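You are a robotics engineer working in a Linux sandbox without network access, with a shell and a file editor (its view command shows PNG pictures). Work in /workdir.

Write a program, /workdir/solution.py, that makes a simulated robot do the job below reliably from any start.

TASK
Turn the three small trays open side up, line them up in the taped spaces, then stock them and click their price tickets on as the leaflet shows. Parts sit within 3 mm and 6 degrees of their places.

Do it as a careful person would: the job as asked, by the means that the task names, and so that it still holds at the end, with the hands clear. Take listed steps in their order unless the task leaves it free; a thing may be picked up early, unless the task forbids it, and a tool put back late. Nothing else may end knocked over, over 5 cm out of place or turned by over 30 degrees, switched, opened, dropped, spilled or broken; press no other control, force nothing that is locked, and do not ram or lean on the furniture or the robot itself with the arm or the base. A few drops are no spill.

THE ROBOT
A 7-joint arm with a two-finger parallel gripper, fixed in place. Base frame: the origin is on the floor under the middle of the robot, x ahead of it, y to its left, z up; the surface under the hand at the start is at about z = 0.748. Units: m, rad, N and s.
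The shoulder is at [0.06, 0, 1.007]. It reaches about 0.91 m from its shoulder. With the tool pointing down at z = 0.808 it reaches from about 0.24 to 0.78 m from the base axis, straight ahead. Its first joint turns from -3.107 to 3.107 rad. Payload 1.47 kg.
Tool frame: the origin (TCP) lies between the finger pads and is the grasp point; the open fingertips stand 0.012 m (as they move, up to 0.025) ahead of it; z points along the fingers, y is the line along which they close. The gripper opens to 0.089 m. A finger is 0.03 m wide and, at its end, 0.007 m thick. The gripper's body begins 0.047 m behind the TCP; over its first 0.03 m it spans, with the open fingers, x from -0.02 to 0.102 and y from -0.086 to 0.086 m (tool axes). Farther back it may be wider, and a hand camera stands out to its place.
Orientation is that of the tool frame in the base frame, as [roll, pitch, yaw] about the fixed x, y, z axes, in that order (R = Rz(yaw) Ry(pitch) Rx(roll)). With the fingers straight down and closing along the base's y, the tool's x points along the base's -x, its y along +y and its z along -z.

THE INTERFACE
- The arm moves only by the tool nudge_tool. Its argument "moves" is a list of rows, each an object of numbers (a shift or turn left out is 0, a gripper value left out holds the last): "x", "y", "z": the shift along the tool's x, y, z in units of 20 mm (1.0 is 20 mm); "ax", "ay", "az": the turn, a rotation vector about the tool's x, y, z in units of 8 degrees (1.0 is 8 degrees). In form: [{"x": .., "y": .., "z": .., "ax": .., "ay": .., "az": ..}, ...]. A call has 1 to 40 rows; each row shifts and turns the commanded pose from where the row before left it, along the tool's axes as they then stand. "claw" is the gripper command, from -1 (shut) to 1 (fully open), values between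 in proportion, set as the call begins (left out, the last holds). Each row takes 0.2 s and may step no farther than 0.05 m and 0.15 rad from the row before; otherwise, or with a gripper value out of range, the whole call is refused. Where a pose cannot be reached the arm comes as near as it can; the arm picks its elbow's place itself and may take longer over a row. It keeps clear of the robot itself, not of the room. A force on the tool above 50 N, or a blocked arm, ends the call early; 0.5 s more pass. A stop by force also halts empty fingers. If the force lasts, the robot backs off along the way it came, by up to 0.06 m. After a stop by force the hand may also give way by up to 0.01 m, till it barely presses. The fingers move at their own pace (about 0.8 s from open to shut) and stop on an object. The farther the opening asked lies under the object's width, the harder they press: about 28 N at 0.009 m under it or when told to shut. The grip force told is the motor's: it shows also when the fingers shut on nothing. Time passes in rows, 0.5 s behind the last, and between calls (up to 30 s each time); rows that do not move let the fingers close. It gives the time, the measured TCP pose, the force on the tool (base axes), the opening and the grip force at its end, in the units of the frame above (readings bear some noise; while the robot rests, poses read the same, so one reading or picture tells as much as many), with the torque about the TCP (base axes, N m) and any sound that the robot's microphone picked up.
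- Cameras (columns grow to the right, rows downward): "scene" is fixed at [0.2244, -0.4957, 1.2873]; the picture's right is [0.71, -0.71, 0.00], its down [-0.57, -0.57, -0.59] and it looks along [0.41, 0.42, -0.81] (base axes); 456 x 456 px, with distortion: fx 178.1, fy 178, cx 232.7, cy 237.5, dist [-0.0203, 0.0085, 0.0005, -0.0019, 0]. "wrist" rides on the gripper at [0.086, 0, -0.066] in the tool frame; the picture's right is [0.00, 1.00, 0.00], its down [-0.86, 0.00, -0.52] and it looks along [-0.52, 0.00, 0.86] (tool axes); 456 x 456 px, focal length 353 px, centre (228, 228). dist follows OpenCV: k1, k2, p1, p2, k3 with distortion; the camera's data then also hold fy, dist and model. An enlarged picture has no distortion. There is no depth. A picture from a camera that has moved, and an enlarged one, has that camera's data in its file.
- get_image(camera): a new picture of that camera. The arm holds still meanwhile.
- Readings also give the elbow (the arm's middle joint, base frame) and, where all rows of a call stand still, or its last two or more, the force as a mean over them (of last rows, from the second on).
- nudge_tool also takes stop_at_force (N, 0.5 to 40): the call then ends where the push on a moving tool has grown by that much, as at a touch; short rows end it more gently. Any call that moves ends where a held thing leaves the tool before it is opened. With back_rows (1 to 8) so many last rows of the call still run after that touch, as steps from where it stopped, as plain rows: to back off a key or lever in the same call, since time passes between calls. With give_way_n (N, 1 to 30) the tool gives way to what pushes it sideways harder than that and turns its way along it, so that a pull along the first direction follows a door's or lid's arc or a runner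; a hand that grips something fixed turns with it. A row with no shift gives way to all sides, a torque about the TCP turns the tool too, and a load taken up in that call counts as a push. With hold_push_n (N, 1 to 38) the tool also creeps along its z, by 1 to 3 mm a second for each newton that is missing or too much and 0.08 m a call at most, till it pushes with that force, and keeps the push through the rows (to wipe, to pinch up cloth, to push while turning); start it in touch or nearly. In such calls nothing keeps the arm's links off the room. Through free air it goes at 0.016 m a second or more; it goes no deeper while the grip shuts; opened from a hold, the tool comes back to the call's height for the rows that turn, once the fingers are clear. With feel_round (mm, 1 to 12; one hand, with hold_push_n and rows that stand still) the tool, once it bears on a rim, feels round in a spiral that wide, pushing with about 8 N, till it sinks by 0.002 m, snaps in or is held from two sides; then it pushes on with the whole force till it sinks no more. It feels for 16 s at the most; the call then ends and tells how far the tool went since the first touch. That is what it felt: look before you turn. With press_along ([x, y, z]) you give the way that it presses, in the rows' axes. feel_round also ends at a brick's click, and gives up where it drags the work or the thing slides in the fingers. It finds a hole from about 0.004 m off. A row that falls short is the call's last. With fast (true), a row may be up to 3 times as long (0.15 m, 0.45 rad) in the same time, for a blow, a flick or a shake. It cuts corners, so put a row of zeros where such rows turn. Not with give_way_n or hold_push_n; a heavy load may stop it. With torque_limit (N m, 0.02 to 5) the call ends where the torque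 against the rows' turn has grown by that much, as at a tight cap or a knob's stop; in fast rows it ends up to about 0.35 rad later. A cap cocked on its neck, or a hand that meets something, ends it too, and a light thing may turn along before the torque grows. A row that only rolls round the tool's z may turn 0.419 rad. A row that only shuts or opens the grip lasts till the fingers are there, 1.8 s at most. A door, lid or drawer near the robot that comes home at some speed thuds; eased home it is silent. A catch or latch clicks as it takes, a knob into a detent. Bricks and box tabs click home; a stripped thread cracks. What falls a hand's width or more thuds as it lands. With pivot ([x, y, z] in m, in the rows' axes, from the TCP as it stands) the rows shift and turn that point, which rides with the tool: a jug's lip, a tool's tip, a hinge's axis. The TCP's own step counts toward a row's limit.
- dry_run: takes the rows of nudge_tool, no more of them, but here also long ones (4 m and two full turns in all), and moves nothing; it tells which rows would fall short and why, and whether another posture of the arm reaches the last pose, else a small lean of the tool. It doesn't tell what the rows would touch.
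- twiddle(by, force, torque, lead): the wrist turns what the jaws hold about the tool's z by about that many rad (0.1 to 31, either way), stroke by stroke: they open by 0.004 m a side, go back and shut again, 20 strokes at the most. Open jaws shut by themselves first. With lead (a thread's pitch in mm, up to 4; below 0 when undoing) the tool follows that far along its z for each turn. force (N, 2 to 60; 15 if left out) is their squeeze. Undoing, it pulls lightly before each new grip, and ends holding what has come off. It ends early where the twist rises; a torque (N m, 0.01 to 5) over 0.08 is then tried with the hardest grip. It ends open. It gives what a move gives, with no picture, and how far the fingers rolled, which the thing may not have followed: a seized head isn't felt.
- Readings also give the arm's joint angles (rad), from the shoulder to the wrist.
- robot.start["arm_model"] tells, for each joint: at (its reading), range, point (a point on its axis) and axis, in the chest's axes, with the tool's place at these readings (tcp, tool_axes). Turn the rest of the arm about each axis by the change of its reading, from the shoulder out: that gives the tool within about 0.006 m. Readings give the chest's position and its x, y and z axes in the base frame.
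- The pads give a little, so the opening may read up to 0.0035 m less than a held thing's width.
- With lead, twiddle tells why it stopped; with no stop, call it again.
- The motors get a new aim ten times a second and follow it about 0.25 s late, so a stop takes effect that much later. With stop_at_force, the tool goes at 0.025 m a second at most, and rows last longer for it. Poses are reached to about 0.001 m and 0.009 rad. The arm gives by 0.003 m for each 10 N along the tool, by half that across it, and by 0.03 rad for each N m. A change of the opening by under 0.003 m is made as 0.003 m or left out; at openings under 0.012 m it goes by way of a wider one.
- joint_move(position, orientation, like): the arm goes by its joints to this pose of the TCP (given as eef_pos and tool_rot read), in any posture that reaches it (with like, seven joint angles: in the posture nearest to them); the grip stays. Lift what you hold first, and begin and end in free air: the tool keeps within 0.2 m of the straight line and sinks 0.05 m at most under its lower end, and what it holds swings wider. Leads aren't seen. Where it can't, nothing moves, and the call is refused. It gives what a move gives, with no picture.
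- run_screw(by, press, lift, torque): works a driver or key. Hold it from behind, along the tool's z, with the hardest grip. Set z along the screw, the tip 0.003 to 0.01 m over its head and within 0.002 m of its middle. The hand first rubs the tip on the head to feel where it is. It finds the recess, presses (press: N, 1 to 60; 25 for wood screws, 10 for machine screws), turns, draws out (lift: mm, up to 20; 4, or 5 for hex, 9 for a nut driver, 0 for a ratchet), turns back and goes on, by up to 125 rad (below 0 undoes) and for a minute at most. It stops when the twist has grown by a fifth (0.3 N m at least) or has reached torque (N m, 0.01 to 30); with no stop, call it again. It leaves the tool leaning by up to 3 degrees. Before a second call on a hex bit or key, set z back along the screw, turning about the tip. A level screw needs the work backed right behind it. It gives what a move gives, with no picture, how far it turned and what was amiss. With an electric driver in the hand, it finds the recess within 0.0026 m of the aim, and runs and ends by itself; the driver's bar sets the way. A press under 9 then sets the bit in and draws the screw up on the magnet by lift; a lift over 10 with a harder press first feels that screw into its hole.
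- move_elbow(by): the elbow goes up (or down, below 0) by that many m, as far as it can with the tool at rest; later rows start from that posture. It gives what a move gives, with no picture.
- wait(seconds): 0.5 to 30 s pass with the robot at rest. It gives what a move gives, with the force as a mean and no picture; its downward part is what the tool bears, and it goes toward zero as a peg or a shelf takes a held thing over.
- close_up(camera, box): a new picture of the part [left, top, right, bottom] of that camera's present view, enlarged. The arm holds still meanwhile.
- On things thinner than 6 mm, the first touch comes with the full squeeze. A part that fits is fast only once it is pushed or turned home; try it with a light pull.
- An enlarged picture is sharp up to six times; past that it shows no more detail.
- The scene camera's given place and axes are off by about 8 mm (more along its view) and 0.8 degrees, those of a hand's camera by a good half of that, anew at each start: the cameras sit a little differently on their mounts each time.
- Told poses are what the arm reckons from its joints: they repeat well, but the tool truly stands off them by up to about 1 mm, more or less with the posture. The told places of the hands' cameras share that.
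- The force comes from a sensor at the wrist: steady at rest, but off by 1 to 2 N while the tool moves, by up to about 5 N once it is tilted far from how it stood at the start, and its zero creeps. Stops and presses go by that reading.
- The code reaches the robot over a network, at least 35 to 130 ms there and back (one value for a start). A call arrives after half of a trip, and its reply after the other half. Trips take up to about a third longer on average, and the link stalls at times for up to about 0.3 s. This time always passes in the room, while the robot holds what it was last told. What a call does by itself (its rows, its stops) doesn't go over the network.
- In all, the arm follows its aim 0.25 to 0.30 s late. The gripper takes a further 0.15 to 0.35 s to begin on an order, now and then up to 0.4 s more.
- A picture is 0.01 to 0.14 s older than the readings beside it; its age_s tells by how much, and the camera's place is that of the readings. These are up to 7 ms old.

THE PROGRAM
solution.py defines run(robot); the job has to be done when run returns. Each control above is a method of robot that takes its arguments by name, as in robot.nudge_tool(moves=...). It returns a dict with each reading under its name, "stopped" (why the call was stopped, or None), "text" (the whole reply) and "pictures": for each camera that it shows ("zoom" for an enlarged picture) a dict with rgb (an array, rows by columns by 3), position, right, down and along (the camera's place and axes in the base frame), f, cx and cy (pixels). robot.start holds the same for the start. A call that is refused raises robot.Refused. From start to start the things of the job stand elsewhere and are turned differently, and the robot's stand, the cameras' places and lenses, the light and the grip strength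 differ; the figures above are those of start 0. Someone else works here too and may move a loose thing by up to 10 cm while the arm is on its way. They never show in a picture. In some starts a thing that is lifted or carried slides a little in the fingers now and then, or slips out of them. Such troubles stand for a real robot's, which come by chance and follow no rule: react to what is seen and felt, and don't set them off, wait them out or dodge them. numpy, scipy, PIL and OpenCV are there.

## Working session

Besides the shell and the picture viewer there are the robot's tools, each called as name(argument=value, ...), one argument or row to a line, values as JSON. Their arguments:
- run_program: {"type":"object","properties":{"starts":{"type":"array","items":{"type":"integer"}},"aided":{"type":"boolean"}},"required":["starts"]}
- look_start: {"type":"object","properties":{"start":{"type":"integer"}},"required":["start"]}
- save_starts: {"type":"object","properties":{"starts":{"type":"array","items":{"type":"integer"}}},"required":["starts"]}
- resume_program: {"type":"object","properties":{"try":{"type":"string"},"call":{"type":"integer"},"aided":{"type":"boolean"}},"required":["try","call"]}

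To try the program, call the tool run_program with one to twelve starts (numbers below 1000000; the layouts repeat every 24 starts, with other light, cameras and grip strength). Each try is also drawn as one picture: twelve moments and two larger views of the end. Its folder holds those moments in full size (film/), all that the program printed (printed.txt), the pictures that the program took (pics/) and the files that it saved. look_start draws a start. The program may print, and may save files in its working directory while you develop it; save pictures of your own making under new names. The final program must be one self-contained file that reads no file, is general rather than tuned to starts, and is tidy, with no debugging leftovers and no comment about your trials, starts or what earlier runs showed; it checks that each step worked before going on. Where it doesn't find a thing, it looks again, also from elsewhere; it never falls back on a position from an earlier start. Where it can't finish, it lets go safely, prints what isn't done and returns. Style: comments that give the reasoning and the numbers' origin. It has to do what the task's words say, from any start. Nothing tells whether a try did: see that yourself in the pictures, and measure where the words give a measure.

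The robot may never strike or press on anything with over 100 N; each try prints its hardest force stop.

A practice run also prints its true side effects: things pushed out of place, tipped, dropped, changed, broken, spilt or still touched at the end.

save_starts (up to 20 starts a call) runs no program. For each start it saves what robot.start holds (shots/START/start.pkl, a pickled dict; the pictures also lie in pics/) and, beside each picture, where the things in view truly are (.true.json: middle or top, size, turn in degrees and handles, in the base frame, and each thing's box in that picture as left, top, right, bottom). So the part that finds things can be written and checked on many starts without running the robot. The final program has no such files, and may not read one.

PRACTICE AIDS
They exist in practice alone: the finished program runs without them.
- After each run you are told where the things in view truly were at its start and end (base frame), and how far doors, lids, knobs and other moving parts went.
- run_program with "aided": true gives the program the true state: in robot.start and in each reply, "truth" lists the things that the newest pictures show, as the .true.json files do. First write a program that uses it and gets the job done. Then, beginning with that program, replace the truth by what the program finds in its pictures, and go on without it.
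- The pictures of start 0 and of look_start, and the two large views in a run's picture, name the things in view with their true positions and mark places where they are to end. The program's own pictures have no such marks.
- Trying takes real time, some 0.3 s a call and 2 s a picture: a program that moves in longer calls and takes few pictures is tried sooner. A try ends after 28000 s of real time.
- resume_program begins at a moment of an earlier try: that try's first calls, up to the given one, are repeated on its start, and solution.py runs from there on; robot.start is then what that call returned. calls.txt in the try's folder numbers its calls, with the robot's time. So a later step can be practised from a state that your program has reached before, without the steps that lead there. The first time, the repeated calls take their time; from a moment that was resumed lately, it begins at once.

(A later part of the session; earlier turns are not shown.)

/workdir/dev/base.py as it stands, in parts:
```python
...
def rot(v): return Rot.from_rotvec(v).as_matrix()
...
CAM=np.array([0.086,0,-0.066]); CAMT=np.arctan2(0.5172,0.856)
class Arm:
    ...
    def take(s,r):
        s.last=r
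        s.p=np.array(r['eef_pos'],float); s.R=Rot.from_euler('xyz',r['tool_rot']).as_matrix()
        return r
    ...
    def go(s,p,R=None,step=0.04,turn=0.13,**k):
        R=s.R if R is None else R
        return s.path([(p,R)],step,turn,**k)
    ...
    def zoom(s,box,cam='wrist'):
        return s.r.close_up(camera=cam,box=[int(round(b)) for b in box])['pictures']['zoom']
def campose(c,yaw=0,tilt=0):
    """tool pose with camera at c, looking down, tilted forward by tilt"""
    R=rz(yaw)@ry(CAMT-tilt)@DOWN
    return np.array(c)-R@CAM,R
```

run_program(
  starts=[0],
)

```text
start 0: the program ran to its end; ended at 10 s after 10 calls; force stops 0; side effects: none; picture: runs/004_start0/film.png
truly, at the start (base frame, m): 
truly, at the end (base frame, m): 
go [0.5053 0.     1.0744] err [-0.4 -1.3  0.5] [0.02 0.2  0.1 ] F [0.3, -0.6, 0.8] gap 0.0887 q [-1.4, -0.976, 0.923, 2.211, 0.995, 1.323, 2.412]
time_s: 1.4
eef_pos: [0.5049, -0.0013, 1.0749]
tool_rot: [-3.142, 0.413, -3.14]
wrist_force: [0.3, -0.6, 0.8]
moment: [0.07, 0.1, 0.02]
finger_gap: 0.0887
finger_force: 0.1
joint angles: [-1.4, -0.976, 0.923, 2.211, 0.995, 1.323, 2.412]
elbow: [0.0632, 0.2291, 1.1969]
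joints allow a turn about the tool's z of: [0.698, -6.109]
chest position: [0.0001, 0.0001, 1.007]
chest axes: [[1.0, 0.0, 0.0], [0.0, 1.0, 0.0], [0.0, 0.0, 1.0]] dict_keys(['stopped', 'text', 'time_s', 'eef_pos', 'tool_rot', 'wrist_force', 'moment', 'finger_gap', 'finger_force', 'joint angles', 'elbow', "joints allow a turn about the tool's z of", 'chest position', 'chest axes', 'pictures']) dict_keys([])
go [0.4895 0.35   1.099 ] err [  4.  -84.   -6.1] [ -0.33 -13.78   0.25] F [-0.2, 0.3, -0.3] gap 0.0887 q [-2.079, -1.23, 0.958, 1.012, 1.534, 2.564, 3.051]
go [0.4895 0.12   1.099 ] err [-0.4  0.8 -1.1] [ 0.42  0.37 -0.35] F [-0.7, 0.7, -1.0] gap 0.0887 q [-2.37, -1.227, 0.984, 0.946, 1.267, 2.754, 2.595]
go [ 0.4895 -0.12    1.099 ] err [0.3 0.1 0.5] [-0.08  0.09  0.25] F [-0.7, 0.7, -1.0] gap 0.0887 q [-2.738, -1.239, 1.037, 0.986, 0.948, 2.539, 2.007]
go [ 0.4895 -0.35    1.099 ] err [ -0.4 104.4  -0. ] [-0.03  0.09  0.22] F [-0.3, 0.3, -0.9] gap 0.0887 q [-3.065, -0.972, 1.649, 0.726, 0.609, 2.323, 2.147]
```

```bash
cd /workdir; cat > dev/mont.py <<'EOF'
import sys,glob
from PIL import Image, ImageDraw
def mont(fs,out,cols=3,size=600):
    rows=(len(fs)+cols-1)//cols
    im=Image.new('RGB',(cols*size,rows*size))
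    for i,f in enumerate(fs):
        a=Image.open(f).convert('RGB'); s=size/max(a.size); a=a.resize((int(a.size[0]*s),int(a.size[1]*s)),Image.LANCZOS)
        ImageDraw.Draw(a).text((4,4),f.split('/')[-1],fill='red')
        im.paste(a,((i%cols)*size,(i//cols)*size))
    im.save(out)
if __name__=='__main__':
    mont(sys.argv[3:],'tmp/a.png',int(sys.argv[1]),int(sys.argv[2]))
EOF
python3 dev/mont.py 3 600 runs/004_start0/pics/00[1-9]*.png runs/004_start0/film/08*
```

```text
(no output)
```

View /workdir/tmp/a.png

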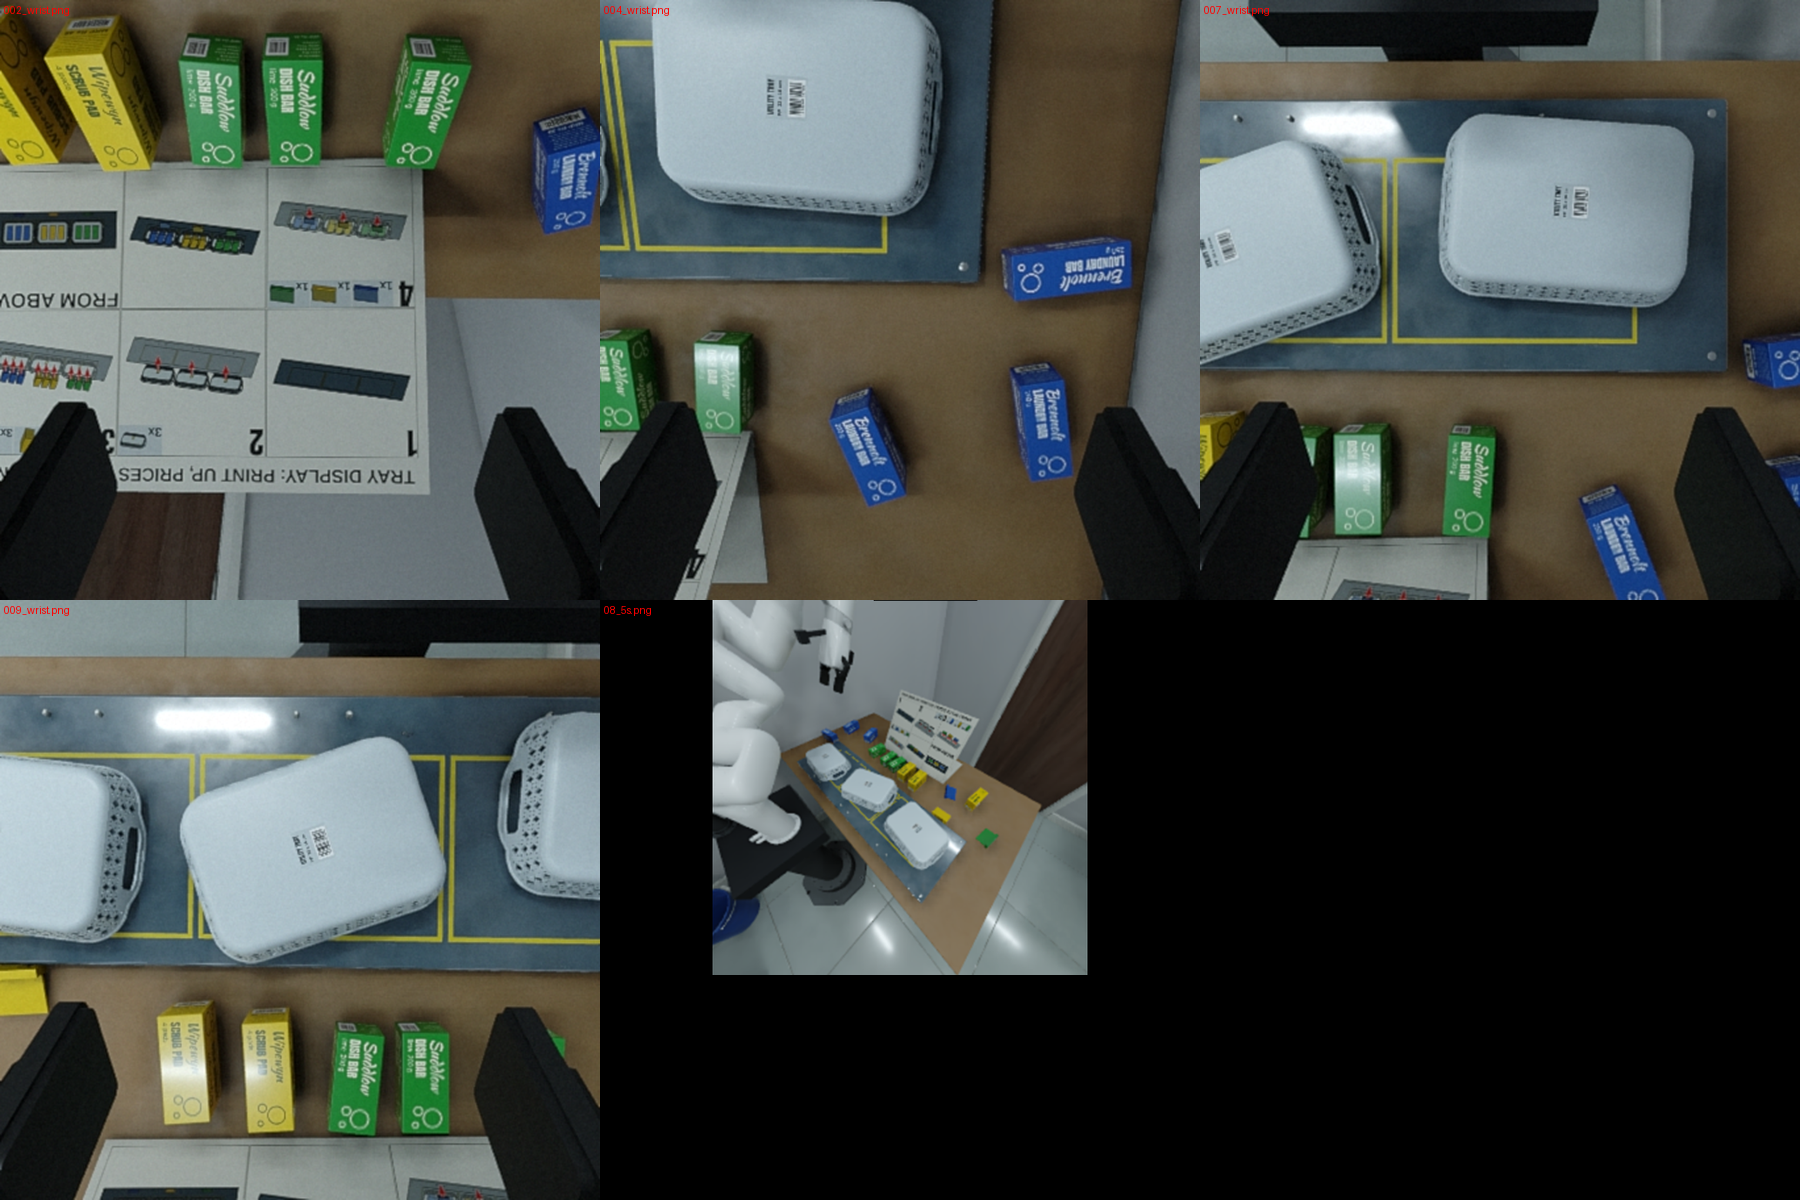

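```bash
cd /workdir; cat > dev/kin.py <<'EOF'
class Kin:
    def __init__(s,start):
        m=start['arm_model']; c=np.array(start['chest position'])
        s.at=np.array(m['at']); s.lo,s.hi=np.array(m['range']).T
        s.pt=np.array(m['point'])+c; s.ax=np.array(m['axis']); s.ax/=np.linalg.norm(s.ax,axis=1)[:,None]
        s.tcp=np.array(m['tcp'])+c; s.Rt=np.array(m['tool_axes']).T
    def fk(s,q,full=False):
        R=np.eye(3); t=np.zeros(3); P=[];A=[]
        for i in range(7):
            P.append(R@s.pt[i]+t); A.append(R@s.ax[i])
            Ri=rot(s.ax[i]*(q[i]-s.at[i])); t=t+R@(s.pt[i]-Ri@s.pt[i]); R=R@Ri
        p=R@s.tcp+t; Rt=R@s.Rt
        return (p,Rt,np.array(P),np.array(A)) if full else (p,Rt)
    def ik(s,p,R,q0,it=60,margin=0.05):
        q=np.array(q0,float)
        for _ in range(it):
            pp,RR,P,A=s.fk(q,True)
            e=np.r_[p-pp,0.3*Rot.from_matrix(R@RR.T).as_rotvec()]
            if np.linalg.norm(e)<1e-4: return q
            J=np.vstack([np.cross(A,pp-P).T,0.3*A.T])
            dq=J.T@np.linalg.solve(J@J.T+1e-4*np.eye(6),e)
            q=np.clip(q+dq*min(1,0.4/np.abs(dq).max()),s.lo+margin,s.hi-margin)
        return None
EOF
cat > dev/t1.py <<'EOF'
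exec(open('dev/base.py').read()); exec(open('dev/kin.py').read())
np.set_printoptions(precision=4,suppress=True,linewidth=150)
k=Kin(pickle.load(open('shots/0/start.pkl','rb')))
p,R,P,A=k.fk(np.zeros(7),True); print(p,R,P,A,sep='\n')
for s in range(1,20,3):
    d=pickle.load(open(f'shots/{s}/start.pkl','rb')); print(k.fk(d['joint angles'])[0]-d['eef_pos'])
for y in (0.35,0.12,0,-0.12,-0.35,-.5):
    print(y,k.ik(*campose([0.45,y,1.2]),[np.arctan2(y,0.4),-.3,0,1.8,0,1.3,2.5*np.sign(-y+1e-3)]))
    print(y,k.ik(*campose([0.45,y,1.2],np.pi),[np.arctan2(y,0.4),-.3,0,1.8,0,1.3,0]))
EOF
python3 dev/t1.py
```

```text
[-0.0411  0.0001  1.8892]
[[-1.  0. -0.]
 [-0. -1. -0.]
 [-0. -0.  1.]]
[[ 0.0601  0.0001  1.007 ]
 [ 0.0601  0.0001  1.007 ]
 [ 0.0601  0.0001  1.3   ]
 [ 0.1126  0.0001  1.2999]
 [ 0.035   0.0002  1.6424]
 [ 0.035   0.0002  1.6424]
 [-0.041   0.0002  1.7395]]
[[ 0.      0.      1.    ]
 [-0.0001  1.      0.    ]
 [ 0.     -0.      1.    ]
 [-0.0001  1.     -0.    ]
 [-0.      0.      1.    ]
 [-0.0001  1.      0.0001]
 [-0.     -0.      1.    ]]
[ 0.0002 -0.0002  0.0001]
[-0.0001  0.0003  0.0001]
[-0.0001  0.0003 -0.0001]
[-0.0003 -0.0003 -0.    ]
[-0.0001 -0.0001 -0.0004]
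[0.0005 0.     0.0002]
[0.0002 0.0003 0.0001]
0.35 None
0.35 [ 0.5498 -0.2247  0.3648  2.037  -0.4105  1.009   1.0869]
0.12 [ 0.2941  0.4168 -0.1346  1.1061  0.1618  2.1561 -2.933 ]
0.12 [ 0.2285 -0.7784  0.158   2.5021 -0.0989  0.9034  0.4115]
0 None
0 [-0.0001 -0.8768 -0.0002  2.5672 -0.      0.9077 -0.0002]
-0.12 [-0.2945  0.4171  0.134   1.1057 -0.1623  2.1561  2.932 ]
-0.12 [-0.2287 -0.7783 -0.1583  2.502   0.099   0.9034 -0.412 ]
-0.35 None
-0.35 [-0.55   -0.2244 -0.3651  2.0367  0.4106  1.0092 -1.0872]
-0.5 None
-0.5 [-0.8786  0.2587 -0.2983  1.4806  0.6069  1.2356 -1.3121]
```

```bash
cd /workdir; cat >> dev/base.py <<'EOF'
def project(pic,P):
    d=np.asarray(P,float)-pic['position']; z=d@pic['along']
    return np.stack([pic['cx']+pic['f']*(d@pic['right'])/z,pic['cy']+pic['f']*(d@pic['down'])/z],-1)
def ray(pic,uv):
    uv=np.asarray(uv,float)
    return np.asarray(pic['along'])+((uv[...,:1]-pic['cx'])*np.asarray(pic['right'])+(uv[...,1:]-pic['cy'])*np.asarray(pic['down']))/pic['f']
def onz(pic,uv,z):
    d=ray(pic,uv); return pic['position']+d*((z-pic['position'][2])/d[...,2:])
def lookat(c,t,xhint):
    """tool pose: camera at c looking at t, tool x (camera side) near xhint"""
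    al=np.array(t,float)-c; al/=np.linalg.norm(al)
    up=np.array(xhint,float); up-=al*(up@al); up/=np.linalg.norm(up)
    z=np.cos(CAMT)*al+np.sin(CAMT)*up; x=np.cos(CAMT)*up-np.sin(CAMT)*al
    R=np.c_[x,np.cross(z,x),z]
    return np.array(c)-R@CAM,R
def jmove(a,k,p,R,q0):
    q=k.ik(np.array(p),R,q0); print('ik',q)
    r=a.take(a.r.joint_move(position=list(map(float,p)),orientation=list(map(float,Rot.from_matrix(R).as_euler('xyz'))),like=list(map(float,q))))
    print('jm',r['time_s'],r['stopped'],np.round((a.p-p)*1000,1),r['joint angles']); return r
EOF
cat > dev/e1.py <<'EOF'
def run(robot):
    a=Arm(robot); k=Kin(robot.start)
    np.set_printoptions(precision=3,suppress=True,linewidth=150)
    # leaflet
    p,R=campose([0.42,-0.05,1.08],0,55*D); r=a.go(p,R)
    pic=a.pic()
    for u in range(3):
        for v in range(2):
            a.zoom([60+u*115,110+v*130,60+u*115+130,110+v*130+130])
    for y in (0,0.3,0,-0.25,-0.45):
        p,R=campose([0.5,y,1.2],np.pi)
        jmove(a,k,p,R,[np.arctan2(y,0.4),-.3,0,1.8,0,1.3,0]); a.pic()
EOF
cat dev/base.py dev/kin.py dev/e1.py > solution.py
```

```text
(no output)
```

run_program(
  starts=[0],
)

```text
start 0: the program ran to its end; ended at 15 s after 18 calls; force stops 0; side effects: none; picture: runs/005_start0/film.png
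truly, at the start (base frame, m): 
truly, at the end (base frame, m): 
go [ 0.525 -0.05   1.054] err [-0.  -0.6  0.2] [0.02 0.08 0.04] F [0.4, 0.0, 0.6] gap 0.0887 q [-1.527, -0.874, 1.012, 2.194, 1.011, 1.234, 2.314]
ik [-0.    -0.68  -0.     2.465  0.     0.813 -0.   ]
jm 5.7 None [-0.   0.3 -0.3] [-0.003, -0.681, 0.005, 2.466, 0.0, 0.812, 0.0]
ik [ 0.469 -0.243  0.28   2.076 -0.374  0.924  0.925]
jm 8.5 None [ 0.4 -0.3  0.1] [0.443, -0.243, 0.304, 2.073, -0.368, 0.925, 0.916]
ik [-0.    -0.68  -0.     2.465  0.     0.813 -0.   ]
jm 11.3 None [0.8 0.5 0.2] [0.003, -0.677, -0.002, 2.463, -0.003, 0.812, 0.003]
ik [-0.392 -0.363 -0.254  2.193  0.299  0.88  -0.792]
jm 13.1 None [ 0.6 -0.5 -0.1] [-0.372, -0.36, -0.272, 2.185, 0.29, 0.885, -0.785]
ik [-0.765  0.18  -0.259  1.592  0.559  1.129 -1.194]
jm 14.8 None [-0.1 -0.4  0.3] [-0.775, 0.183, -0.25, 1.587, 0.559, 1.133, -1.19]
```

```bash
cd /workdir; python3 dev/mont.py 4 456 $(ls runs/005_start0/pics/*.png | tail -n +3)
```

```text
(no output)
```

View /workdir/tmp/a.png

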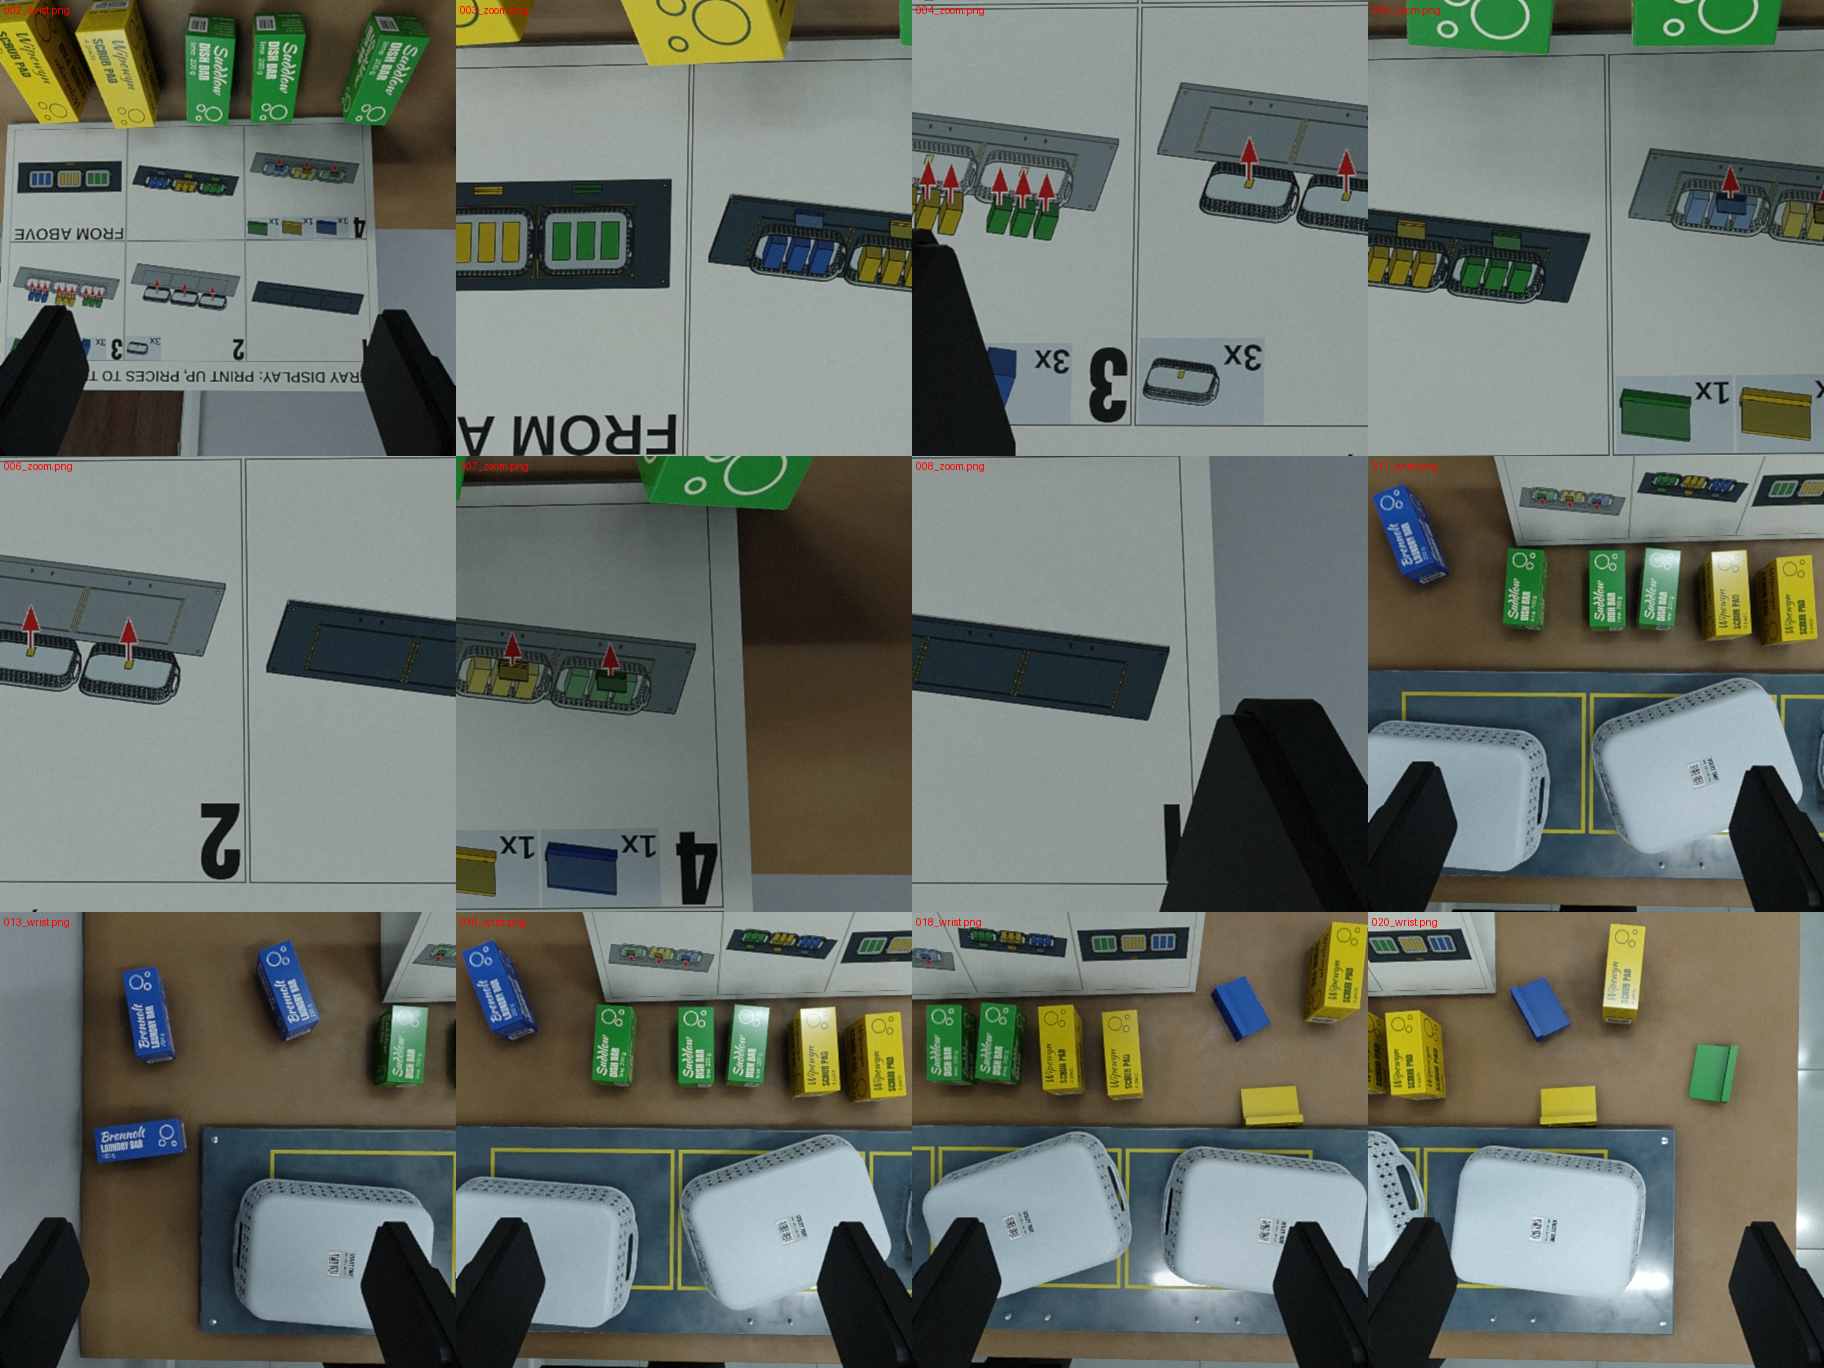

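```bash
cd /workdir; cat >> dev/base.py <<'EOF'
def zoomat(a,pic,P,half):
    u,v=project(pic,P); u=np.clip(u,half,456-half); v=np.clip(v,half,456-half)
    return a.zoom([u-half,v-half,u+half,v+half])
EOF
cat > dev/t2.py <<'EOF'
exec(open('dev/base.py').read())
import json,sys
np.set_printoptions(precision=4,suppress=True,linewidth=150)
def load(f):
    d=json.load(open(f+'.json')); d={k:(np.array(v) if isinstance(v,list) else v) for k,v in d.items()}
    d['rgb']=cv2.imread(f+'.png')[:,:,::-1].copy(); return d
def tri(obs):
    A=np.zeros((3,3));b=np.zeros(3)
    for p,uv in obs:
        d=ray(p,np.array(uv,float)); d/=np.linalg.norm(d); M=np.eye(3)-np.outer(d,d); A+=M; b+=M@p['position']
    X=np.linalg.solve(A,b); return X,[np.round(project(p,X)-uv,1) for p,uv in obs]
EOF
python3 - <<'EOF'
exec(open('dev/t2.py').read())
r='runs/005_start0/pics/'
w=load(r+'002_wrist'); p16=load(r+'016_wrist'); p18=load(r+'018_wrist'); p20=load(r+'020_wrist');p13=load(r+'013_wrist')
print(tri([(w,(70,177)),(p18,(1133-912,943-912))]))
print(tri([(w,(185,182)),(p16,(783-456,941-912))]))
print(tri([(w,(305,168)),(p16,(661-456,955-912))]))
for uv in [(1540,1010),(1568,1105),(1713,1073),(1672,1127),(1672,1333),(1493,1320),(1533,1320),(1545,1230)]:
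    print(onz(p20,np.array(uv)-[1368,912],0.75))
for uv in [(202,1127),(200,1330),(80,1127),(271,1152)]:
    print(onz(p13,np.array(uv)-[0,912],0.75))
EOF
```

```text
(array([ 0.7314, -0.241 ,  0.7847]), [array([-0.3, -0.3]), array([-0.2, -0.4])])
(array([ 0.7216, -0.1049,  0.8056]), [array([-4.6,  2. ]), array([-5.2,  2. ])])
(array([0.7098, 0.0318, 0.7958]), [array([-4.9,  2.3]), array([-4.5,  2.8])])
[ 0.6654 -0.3785  0.75  ]
[ 0.5444 -0.4142  0.75  ]
[ 0.5852 -0.5989  0.75  ]
[ 0.5165 -0.5467  0.75  ]
[ 0.2542 -0.5467  0.75  ]
[ 0.2707 -0.3188  0.75  ]
[ 0.2707 -0.3697  0.75  ]
[ 0.3853 -0.385   0.75  ]
[0.5168 0.331  0.75  ]
[0.2577 0.333  0.75  ]
[0.5164 0.4863 0.75  ]
[0.485  0.2428 0.75  ]
```

```bash
cd /workdir; cat > dev/e1.py <<'EOF'
def run(robot):
    a=Arm(robot); k=Kin(robot.start)
    np.set_printoptions(precision=3,suppress=True,linewidth=150)
    def view(c,t,xh,q0,half=None):
        p,R=lookat(np.array(c),t,xh)
        try: jmove(a,k,p,R,q0)
        except Exception as e: print('fail',e); return
        pic=a.pic()
        if half: zoomat(a,pic,t,half)
        return pic
    # leaflet: camera on the side
    for t in ([0.7314,-0.241,0.7847],[0.7314,-0.125,0.7847],[0.7314,-0.01,0.7847]):
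        t=np.array(t)
        pic=view(t+[-0.17,0,0.17],t,[0,1,0],[-0.2,0,0,1.8,0,1.3,-1.6])
        if pic is None: continue
        for dy in (-0.028,0.028): zoomat(a,pic,t+[0,dy,0],45)
    # tray end and side
    view([0.39,-0.68,0.90],[0.385,-0.48,0.77],[1,0,0],[-1.0,0.3,0,1.4,0.8,1.3,-1.2],80)
    view([0.62,-0.45,0.92],[0.44,-0.39,0.77],[1,0,1],[-0.7,0.3,0,1.4,0.3,0.8,-0.8],110)
    view([0.39,-0.50,1.0],[0.385,-0.48,0.77],[1,0,0],[-1.0,0.3,0,1.4,0.8,1.3,-1.2],110)
    # green ticket
    t=np.array([0.585,-0.599,0.755])
    view(t+[0,0,0.17],t,[-1,1,0],[-0.8,0.5,0,1.2,0.,1.3,2.4],75)
    view(t+[0,0.12,0.13],t,[-1,0,0],[-0.8,0.5,0,1.2,0.,1.3,2.4],75)
    t=np.array([0.5444,-0.4142,0.755])
    view(t+[-0.10,0,0.16],t,[0,-1,0],[-0.6,0.3,0,1.5,0.,1.3,1.0],75)
    view(t+[0,-0.13,0.13],t,[1,0,0],[-0.6,0.3,0,1.5,0.,1.3,-1.0],75)
    t=np.array([0.2707,-0.344,0.755])
    view(t+[0,-0.12,0.15],t,[0,-1,1],[-0.9,0.,0,1.8,0.,1.,0],75)
EOF
cat dev/base.py dev/kin.py dev/e1.py > solution.py
```

```text
(no output)
```

run_program(
  starts=[0],
)

```text
start 0: the program ran to its end; ended at 17 s after 12 calls; force stops 0; side effects: none; picture: runs/006_start0/film.png
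truly, at the start (base frame, m): 
truly, at the end (base frame, m): 
ik None
fail 'NoneType' object is not iterable
ik None
fail 'NoneType' object is not iterable
ik None
fail 'NoneType' object is not iterable
ik None
fail 'NoneType' object is not iterable
ik None
fail 'NoneType' object is not iterable
ik [-1.102  0.337 -0.115  1.883  0.711  0.936 -1.621]
jm 5.4 None [-0.5 -0.6 -0.4] [-1.115, 0.339, -0.099, 1.881, 0.702, 0.934, -1.62]
ik None
fail 'NoneType' object is not iterable
ik None
fail 'NoneType' object is not iterable
ik [-0.077  0.506 -0.699  2.373 -0.344 -0.413  1.516]
jm 9.9 None [-0.  0.  0.] [-0.066, 0.511, -0.71, 2.374, -0.351, -0.415, 1.529]
ik [-1.115  1.149  0.034  0.882  0.798  1.566 -1.064]
jm 13.8 None [-0.3 -0.4  0.2] [-1.138, 1.148, 0.086, 0.885, 0.756, 1.55, -1.049]
ik [-0.991  0.104 -0.091  2.256  0.091  0.9    0.429]
jm 16.6 None [-0.7  0.5 -0.1] [-1.0, 0.103, -0.082, 2.258, 0.089, 0.899, 0.431]
```

```bash
cd /workdir; python3 dev/mont.py 4 456 $(ls runs/006_start0/pics/*zoom.png)
```

```text
(no output)
```

View /workdir/tmp/a.png

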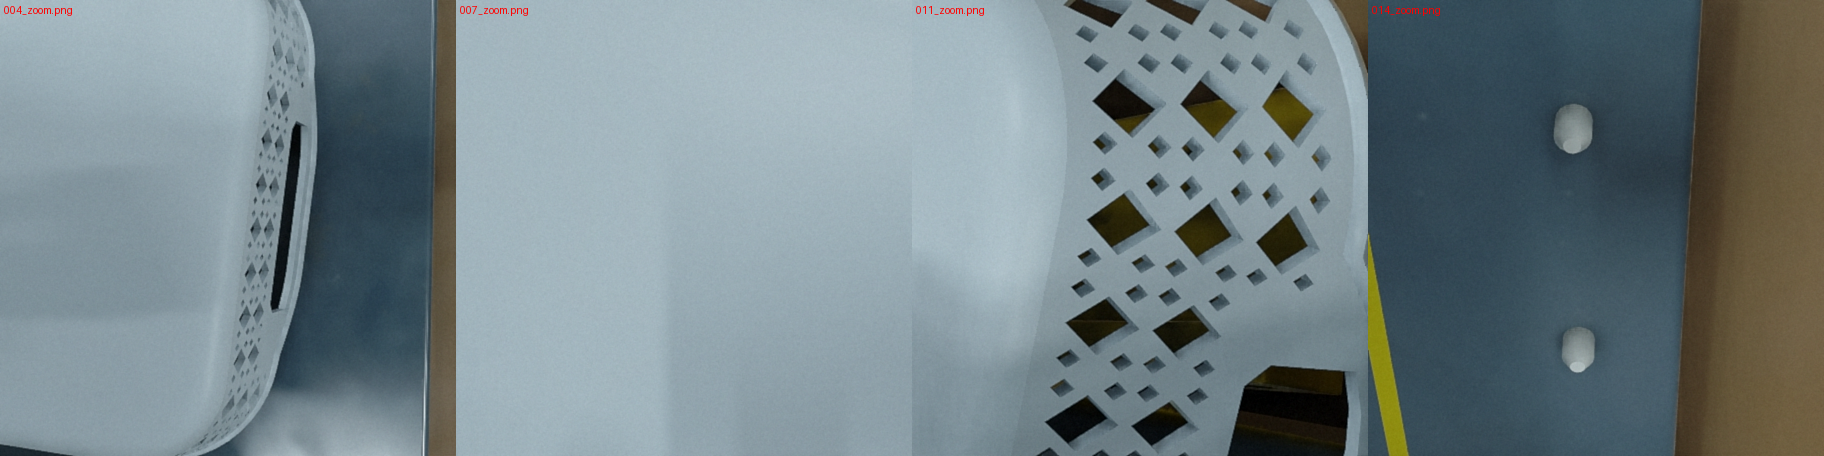

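```bash
cd /workdir; cat > dev/kin.py <<'EOF'
class Kin:
    def __init__(s,start):
        m=start['arm_model']; c=np.array(start['chest position'])
        s.at=np.array(m['at']); s.lo,s.hi=np.array(m['range']).T
        s.pt=np.array(m['point'])+c; s.ax=np.array(m['axis']); s.ax/=np.linalg.norm(s.ax,axis=1)[:,None]
        s.tcp=np.array(m['tcp'])+c; s.Rt=np.array(m['tool_axes']).T
        s.K=[np.cross(np.eye(3),a) for a in s.ax]
    def fk(s,q):
        q=np.atleast_2d(q); n=len(q)
        R=np.tile(np.eye(3),(n,1,1)); t=np.zeros((n,3)); P=np.empty((n,7,3));A=np.empty((n,7,3))
        for i in range(7):
            P[:,i]=R@s.pt[i]+t; A[:,i]=R@s.ax[i]
            d=(q[:,i]-s.at[i])[:,None,None]; K=s.K[i]
            R=R@(np.eye(3)+np.sin(d)*K+(1-np.cos(d))*(K@K)); t=P[:,i]-R@s.pt[i]
        return R@s.tcp+t,R@s.Rt,P,A
    def solve(s,p,R,q,it=40,margin=0.05):
        q=np.atleast_2d(q).astype(float)
        for i in range(it+1):
            pp,RR,P,A=s.fk(q)
            e=np.c_[p-pp,0.3*Rot.from_matrix(R@RR.transpose(0,2,1)).as_rotvec()]
            ok=np.linalg.norm(e,axis=1)<3e-4
            if ok.all() or i==it: break
            J=np.concatenate([np.cross(A,pp[:,None]-P),0.3*A],2)
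            dq=(J@np.linalg.solve(J.transpose(0,2,1)@J+3e-4*np.eye(6),e[...,None]))[...,0]
            q=np.clip(q+dq*np.minimum(1,0.5/(np.abs(dq).max(1,keepdims=True)+1e-9)),s.lo+margin,s.hi-margin)
        return q,ok
    def all(s,p,R,n=200):
        g=np.random.default_rng(0); a=np.arctan2(p[1],p[0]-0.06)
        q=np.c_[a+g.uniform(-1.3,1.3,n),g.uniform(-1,1.2,n),g.uniform(-1.5,1.5,n),g.uniform(.6,2.6,n),g.uniform(-2.8,2.8,n),g.uniform(-1.3,2.8,n),g.uniform(-2.8,2.8,n)]
        q,ok=s.solve(p,R,q); return q[ok]
    def ik(s,p,R,q0=None):
        q=s.all(p,R)
        if not len(q): return None
        P=s.fk(q)[2]
        m=np.minimum(q-s.lo,s.hi-q)
        c=-3*P[:,3,2]+(np.maximum(0,0.5-m)**2).sum(1)*5+0.05*np.abs(q[:,4])+0.1*np.abs(q[:,2])
        if q0 is not None: c=c+0.05*np.abs(q-q0).sum(1)
        return q[np.argmin(c)]
EOF
cat > dev/t1.py <<'EOF'
exec(open('dev/base.py').read()); exec(open('dev/kin.py').read())
np.set_printoptions(precision=2,suppress=True,linewidth=150)
k=Kin(pickle.load(open('shots/0/start.pkl','rb')))
import time
def view(c,t,xh):
    p,R=lookat(np.array(c),t,xh); t0=time.time(); q=k.ik(p,R); print(p,R[:,2],q,time.time()-t0)
for t in ([0.7314,-0.241,0.7847],[0.7314,-0.125,0.7847],[0.7314,-0.01,0.7847]):
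    t=np.array(t)
    for xh in ([0,1,0],[0,-1,0],[0,0,1],[0,0,-1]): view(t+[-0.17,0,0.17],t,xh)
view([0.39,-0.68,0.90],[0.385,-0.48,0.77],[1,0,0])
view([0.39,-0.68,0.90],[0.385,-0.48,0.77],[0,0,-1])
view([0.39,-0.68,0.83],[0.385,-0.48,0.77],[0,0,-1])
view([0.60,-0.40,0.85],[0.44,-0.39,0.77],[0,0,-1])
view([0.20,-0.40,0.85],[0.33,-0.39,0.77],[0,0,-1])
EOF
python3 dev/t1.py
```

```text
[ 0.63 -0.28  0.88] [ 0.61  0.52 -0.61] [-1.55  1.02  1.14  1.72  0.04  0.69 -2.6 ] 0.05794811248779297
[ 0.63 -0.2   0.88] [ 0.61 -0.52 -0.61] [-0.02  0.49 -0.02  2.13  1.12 -0.57  0.5 ] 0.05342864990234375
[ 0.6  -0.24  0.86] [ 0.97  0.   -0.24] [ 0.    0.48 -0.6   2.29  2.48  1.11 -2.65] 0.05174064636230469
[ 0.66 -0.24  0.91] [ 0.24  0.   -0.97] [-0.28  0.49 -0.15  1.61  0.23  0.83  2.6 ] 0.05357694625854492
[ 0.63 -0.16  0.88] [ 0.61  0.52 -0.61] [-1.58  0.96  1.25  2.06  0.01  0.4  -2.47] 0.052875518798828125
[ 0.63 -0.09  0.88] [ 0.61 -0.52 -0.61] [ 0.25  0.53 -0.02  2.04  1.47 -0.7   0.35] 0.05345273017883301
[ 0.6  -0.12  0.86] [ 0.97  0.   -0.24] [-0.75  0.79  0.36  2.42 -0.42 -1.25 -0.26] 0.052404165267944336
[ 0.66 -0.12  0.91] [ 0.24  0.   -0.97] [ 0.38  0.47 -0.7   1.78  0.49  0.81  2.61] 0.05255913734436035
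[ 0.63 -0.05  0.88] [ 0.61  0.52 -0.61] [-0.54  0.66  0.05  1.77 -1.83 -0.85 -0.17] 0.052170515060424805
[0.63 0.03 0.88] [ 0.61 -0.52 -0.61] [ 0.46  0.64  0.    1.82  1.76 -0.85  0.2 ] 0.05156993865966797
[ 0.6  -0.01  0.86] [ 0.97  0.   -0.24] [-0.04  0.74  0.01  2.48 -0.03 -1.41 -0.01] 0.0535736083984375
[ 0.66 -0.01  0.91] [ 0.24  0.   -0.97] [ 0.94  0.65 -1.15  1.81  0.79  0.91  2.63] 0.052459716796875
[ 0.35 -0.6   0.85] [ 0.5   0.73 -0.47] None 0.05086827278137207
[ 0.39 -0.57  0.88] [-0.01  0.44 -0.9 ] None 0.05254626274108887
[ 0.39 -0.57  0.84] [-0.02  0.67 -0.74] None 0.05167722702026367
[ 0.49 -0.39  0.84] [-0.53  0.03 -0.84] [-0.6   1.01 -0.02  0.89 -0.27  1.73 -0.53] 0.04979586601257324
[ 0.31 -0.39  0.83] [ 0.46  0.04 -0.89] [-1.14  0.14 -0.    2.36  0.82  0.63  1.25] 0.04943585395812988
```

```bash
cd /workdir; cat > dev/e1.py <<'EOF'
def run(robot):
    a=Arm(robot); k=Kin(robot.start)
    np.set_printoptions(precision=3,suppress=True,linewidth=150)
    def view(c,t,xh,half=None):
        p,R=lookat(np.array(c),t,xh)
        if k.ik(p,R) is None: print('no ik',c); return
        if a.p[2]<0.93: a.go(a.p+[0,0,0.95-a.p[2]])
        up=p.copy(); up[2]=max(p[2],0.95)
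        try: jmove(a,k,up,R,k.ik(p,R))
        except Exception as e: print('fail',e); return
        a.go(p,R)
        pic=a.pic()
        if half: zoomat(a,pic,t,half)
        return pic
    # leaflet
    for t in ([0.7314,-0.241,0.7847],[0.7314,-0.125,0.7847],[0.7314,-0.01,0.7847]):
        t=np.array(t)
        pic=view(t+[-0.16,0,0.19],t,[0,0,-1])
        if pic is None: continue
        for dy in (-0.026,0.026): zoomat(a,pic,t+[0,dy,0],45)
    # tray end and side
    view([0.18,-0.39,0.80],[0.33,-0.39,0.77],[0,0,-1],150)
    view([0.20,-0.56,0.80],[0.385,-0.48,0.77],[0,0,-1],100)
    view([0.30,-0.62,0.83],[0.385,-0.48,0.77],[0,0,-1],100)
    # green ticket
    t=np.array([0.585,-0.599,0.755])
    view(t+[-0.12,0.12,0.15],t,[-1,1,0],60)
    t=np.array([0.6654,-0.3785,0.755])
    view(t+[-0.10,0.12,0.13],t,[0,0,-1],60)
    view(t+[-0.03,0.03,0.2],t,[1,-1,0],60)
    view(t+[-0.16,-0.07,0.11],t,[0,0,-1],60)
    t=np.array([0.5444,-0.4142,0.755])
    view(t+[0,0,0.2],t,[1,0,0],75)
    view(t+[0,0.16,0.10],t,[0,0,-1],75)
    t=np.array([0.2707,-0.344,0.755])
    view(t+[-0.12,0,0.05],t,[0,0,-1],100)
EOF
cat dev/base.py dev/kin.py dev/e1.py > solution.py
```

```text
(no output)
```

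run_program(
  starts=[0],
)

```text
start 0: the program ran to its end; ended at 80 s after 67 calls; force stops 0; side effects: none; picture: runs/007_start0/film.png
truly, at the start (base frame, m): 
truly, at the end (base frame, m): 
.915, 1.112, 0.812, 1.129, 2.721]
ik [-0.635  0.459  0.161  1.585 -0.266  0.807 -2.611]
jm 45.7 None [0.1 1.  0.5] [-0.639, 0.459, 0.169, 1.583, -0.272, 0.812, -2.609]
go [ 0.631 -0.338  0.851] err [ 1.  -0.6 -0.2] [ 0.11 -0.3   0.02] F [0.9, 0.0, 0.6] gap 0.0887 q [-0.625, 0.586, 0.133, 1.684, -0.335, 0.583, -2.538]
go [ 0.632 -0.338  0.95 ] err [-0.5 -0.8 -1.7] [-0.07  0.08 -0.15] F [0.0, -0.2, 0.3] gap 0.0887 q [-0.649, 0.464, 0.176, 1.585, -0.274, 0.801, -2.604]
ik [ 0.069  0.37  -0.635  2.046 -0.147  0.07   0.478]
jm 53.6 None [-0.2 -0.7 -0.4] [0.061, 0.37, -0.627, 2.047, -0.131, 0.068, 0.457]
go [ 0.623 -0.336  0.848] err [ 0.1 -0.1  0.2] [ 0.07 -0.03 -0.32] F [0.0, -0.4, 0.6] gap 0.0887 q [-0.016, 0.595, -0.543, 2.072, -0.077, -0.164, 0.501]
go [ 0.623 -0.336  0.95 ] err [-0.2  0.8 -0.5] [0.08 0.08 0.06] F [0.0, -0.1, 0.9] gap 0.0887 q [0.089, 0.375, -0.651, 2.047, -0.115, 0.073, 0.457]
ik [-0.76   0.604 -0.01   1.342  0.501  1.064  1.743]
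jm 58.6 None [ 0.4  0.1 -0.2] [-0.74, 0.604, -0.037, 1.344, 0.518, 1.063, 1.74]
go [ 0.603 -0.406  0.845] err [-0.2 -1.2  0.2] [0.14 0.14 0.39] F [0.6, -0.3, 0.8] gap 0.0887 q [-0.744, 0.724, -0.016, 1.44, 0.583, 0.876, 1.613]
go [ 0.603 -0.407  0.95 ] err [-0.5  0.8  0.3] [-0.12  0.01 -0.17] F [0.2, -0.4, 0.9] gap 0.0887 q [-0.73, 0.607, -0.056, 1.333, 0.527, 1.08, 1.728]
ik [-0.867  0.26   0.017  1.902  0.635  0.706 -1.286]
jm 65.9 None [-0.3 -0.3  0.2] [-0.866, 0.262, 0.014, 1.899, 0.635, 0.71, -1.283]
go [ 0.505 -0.414  0.854] err [ 0.4 -1.2 -0.5] [-0.32  0.03  0.03] F [0.4, -0.7, 1.1] gap 0.0887 q [-0.888, 0.417, 0.072, 1.957, 0.791, 0.515, -1.48]
go [ 0.505 -0.415  0.95 ] err [-0.2  1.  -0.1] [-0.05  0.11 -0.03] F [0.4, -0.2, 1.1] gap 0.0887 q [-0.853, 0.26, 0.005, 1.902, 0.634, 0.702, -1.285]
ik [-0.568  0.307  0.052  1.796 -0.559  0.873 -1.762]
jm 70.9 None [ 0.4 -0.6 -0.8] [-0.553, 0.311, 0.037, 1.794, -0.553, 0.871, -1.77]
go [ 0.544 -0.361  0.835] err [-0.3  0.2  0.6] [-0.13  0.08 -0.03] F [0.0, 0.0, -0.1] gap 0.0887 q [-0.525, 0.476, -0.023, 1.883, -0.684, 0.644, -1.587]
go [ 0.544 -0.36   0.95 ] err [-0.8 -0.2 -1. ] [ 0.06 -0.11  0.06] F [-0.1, 0.0, -0.4] gap 0.0887 q [-0.548, 0.304, 0.028, 1.803, -0.552, 0.866, -1.766]
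ik [-1.314 -0.321 -0.01   2.53   0.792  0.93   1.329]
jm 78.1 None [ 0.  -0.4 -0.5] [-1.257, -0.319, -0.065, 2.531, 0.777, 0.92, 1.339]
go [ 0.259 -0.344  0.803] err [-0.3  0.   0.2] [-0.03  0.26 -0.11] F [0.4, -0.5, 1.2] gap 0.0887 q [-1.161, 0.063, -0.094, 2.581, 1.194, 0.651, 0.85]
```

```bash
cd /workdir; python3 dev/mont.py 4 456 $(ls runs/007_start0/pics/*zoom.png)
```

```text
(no output)
```

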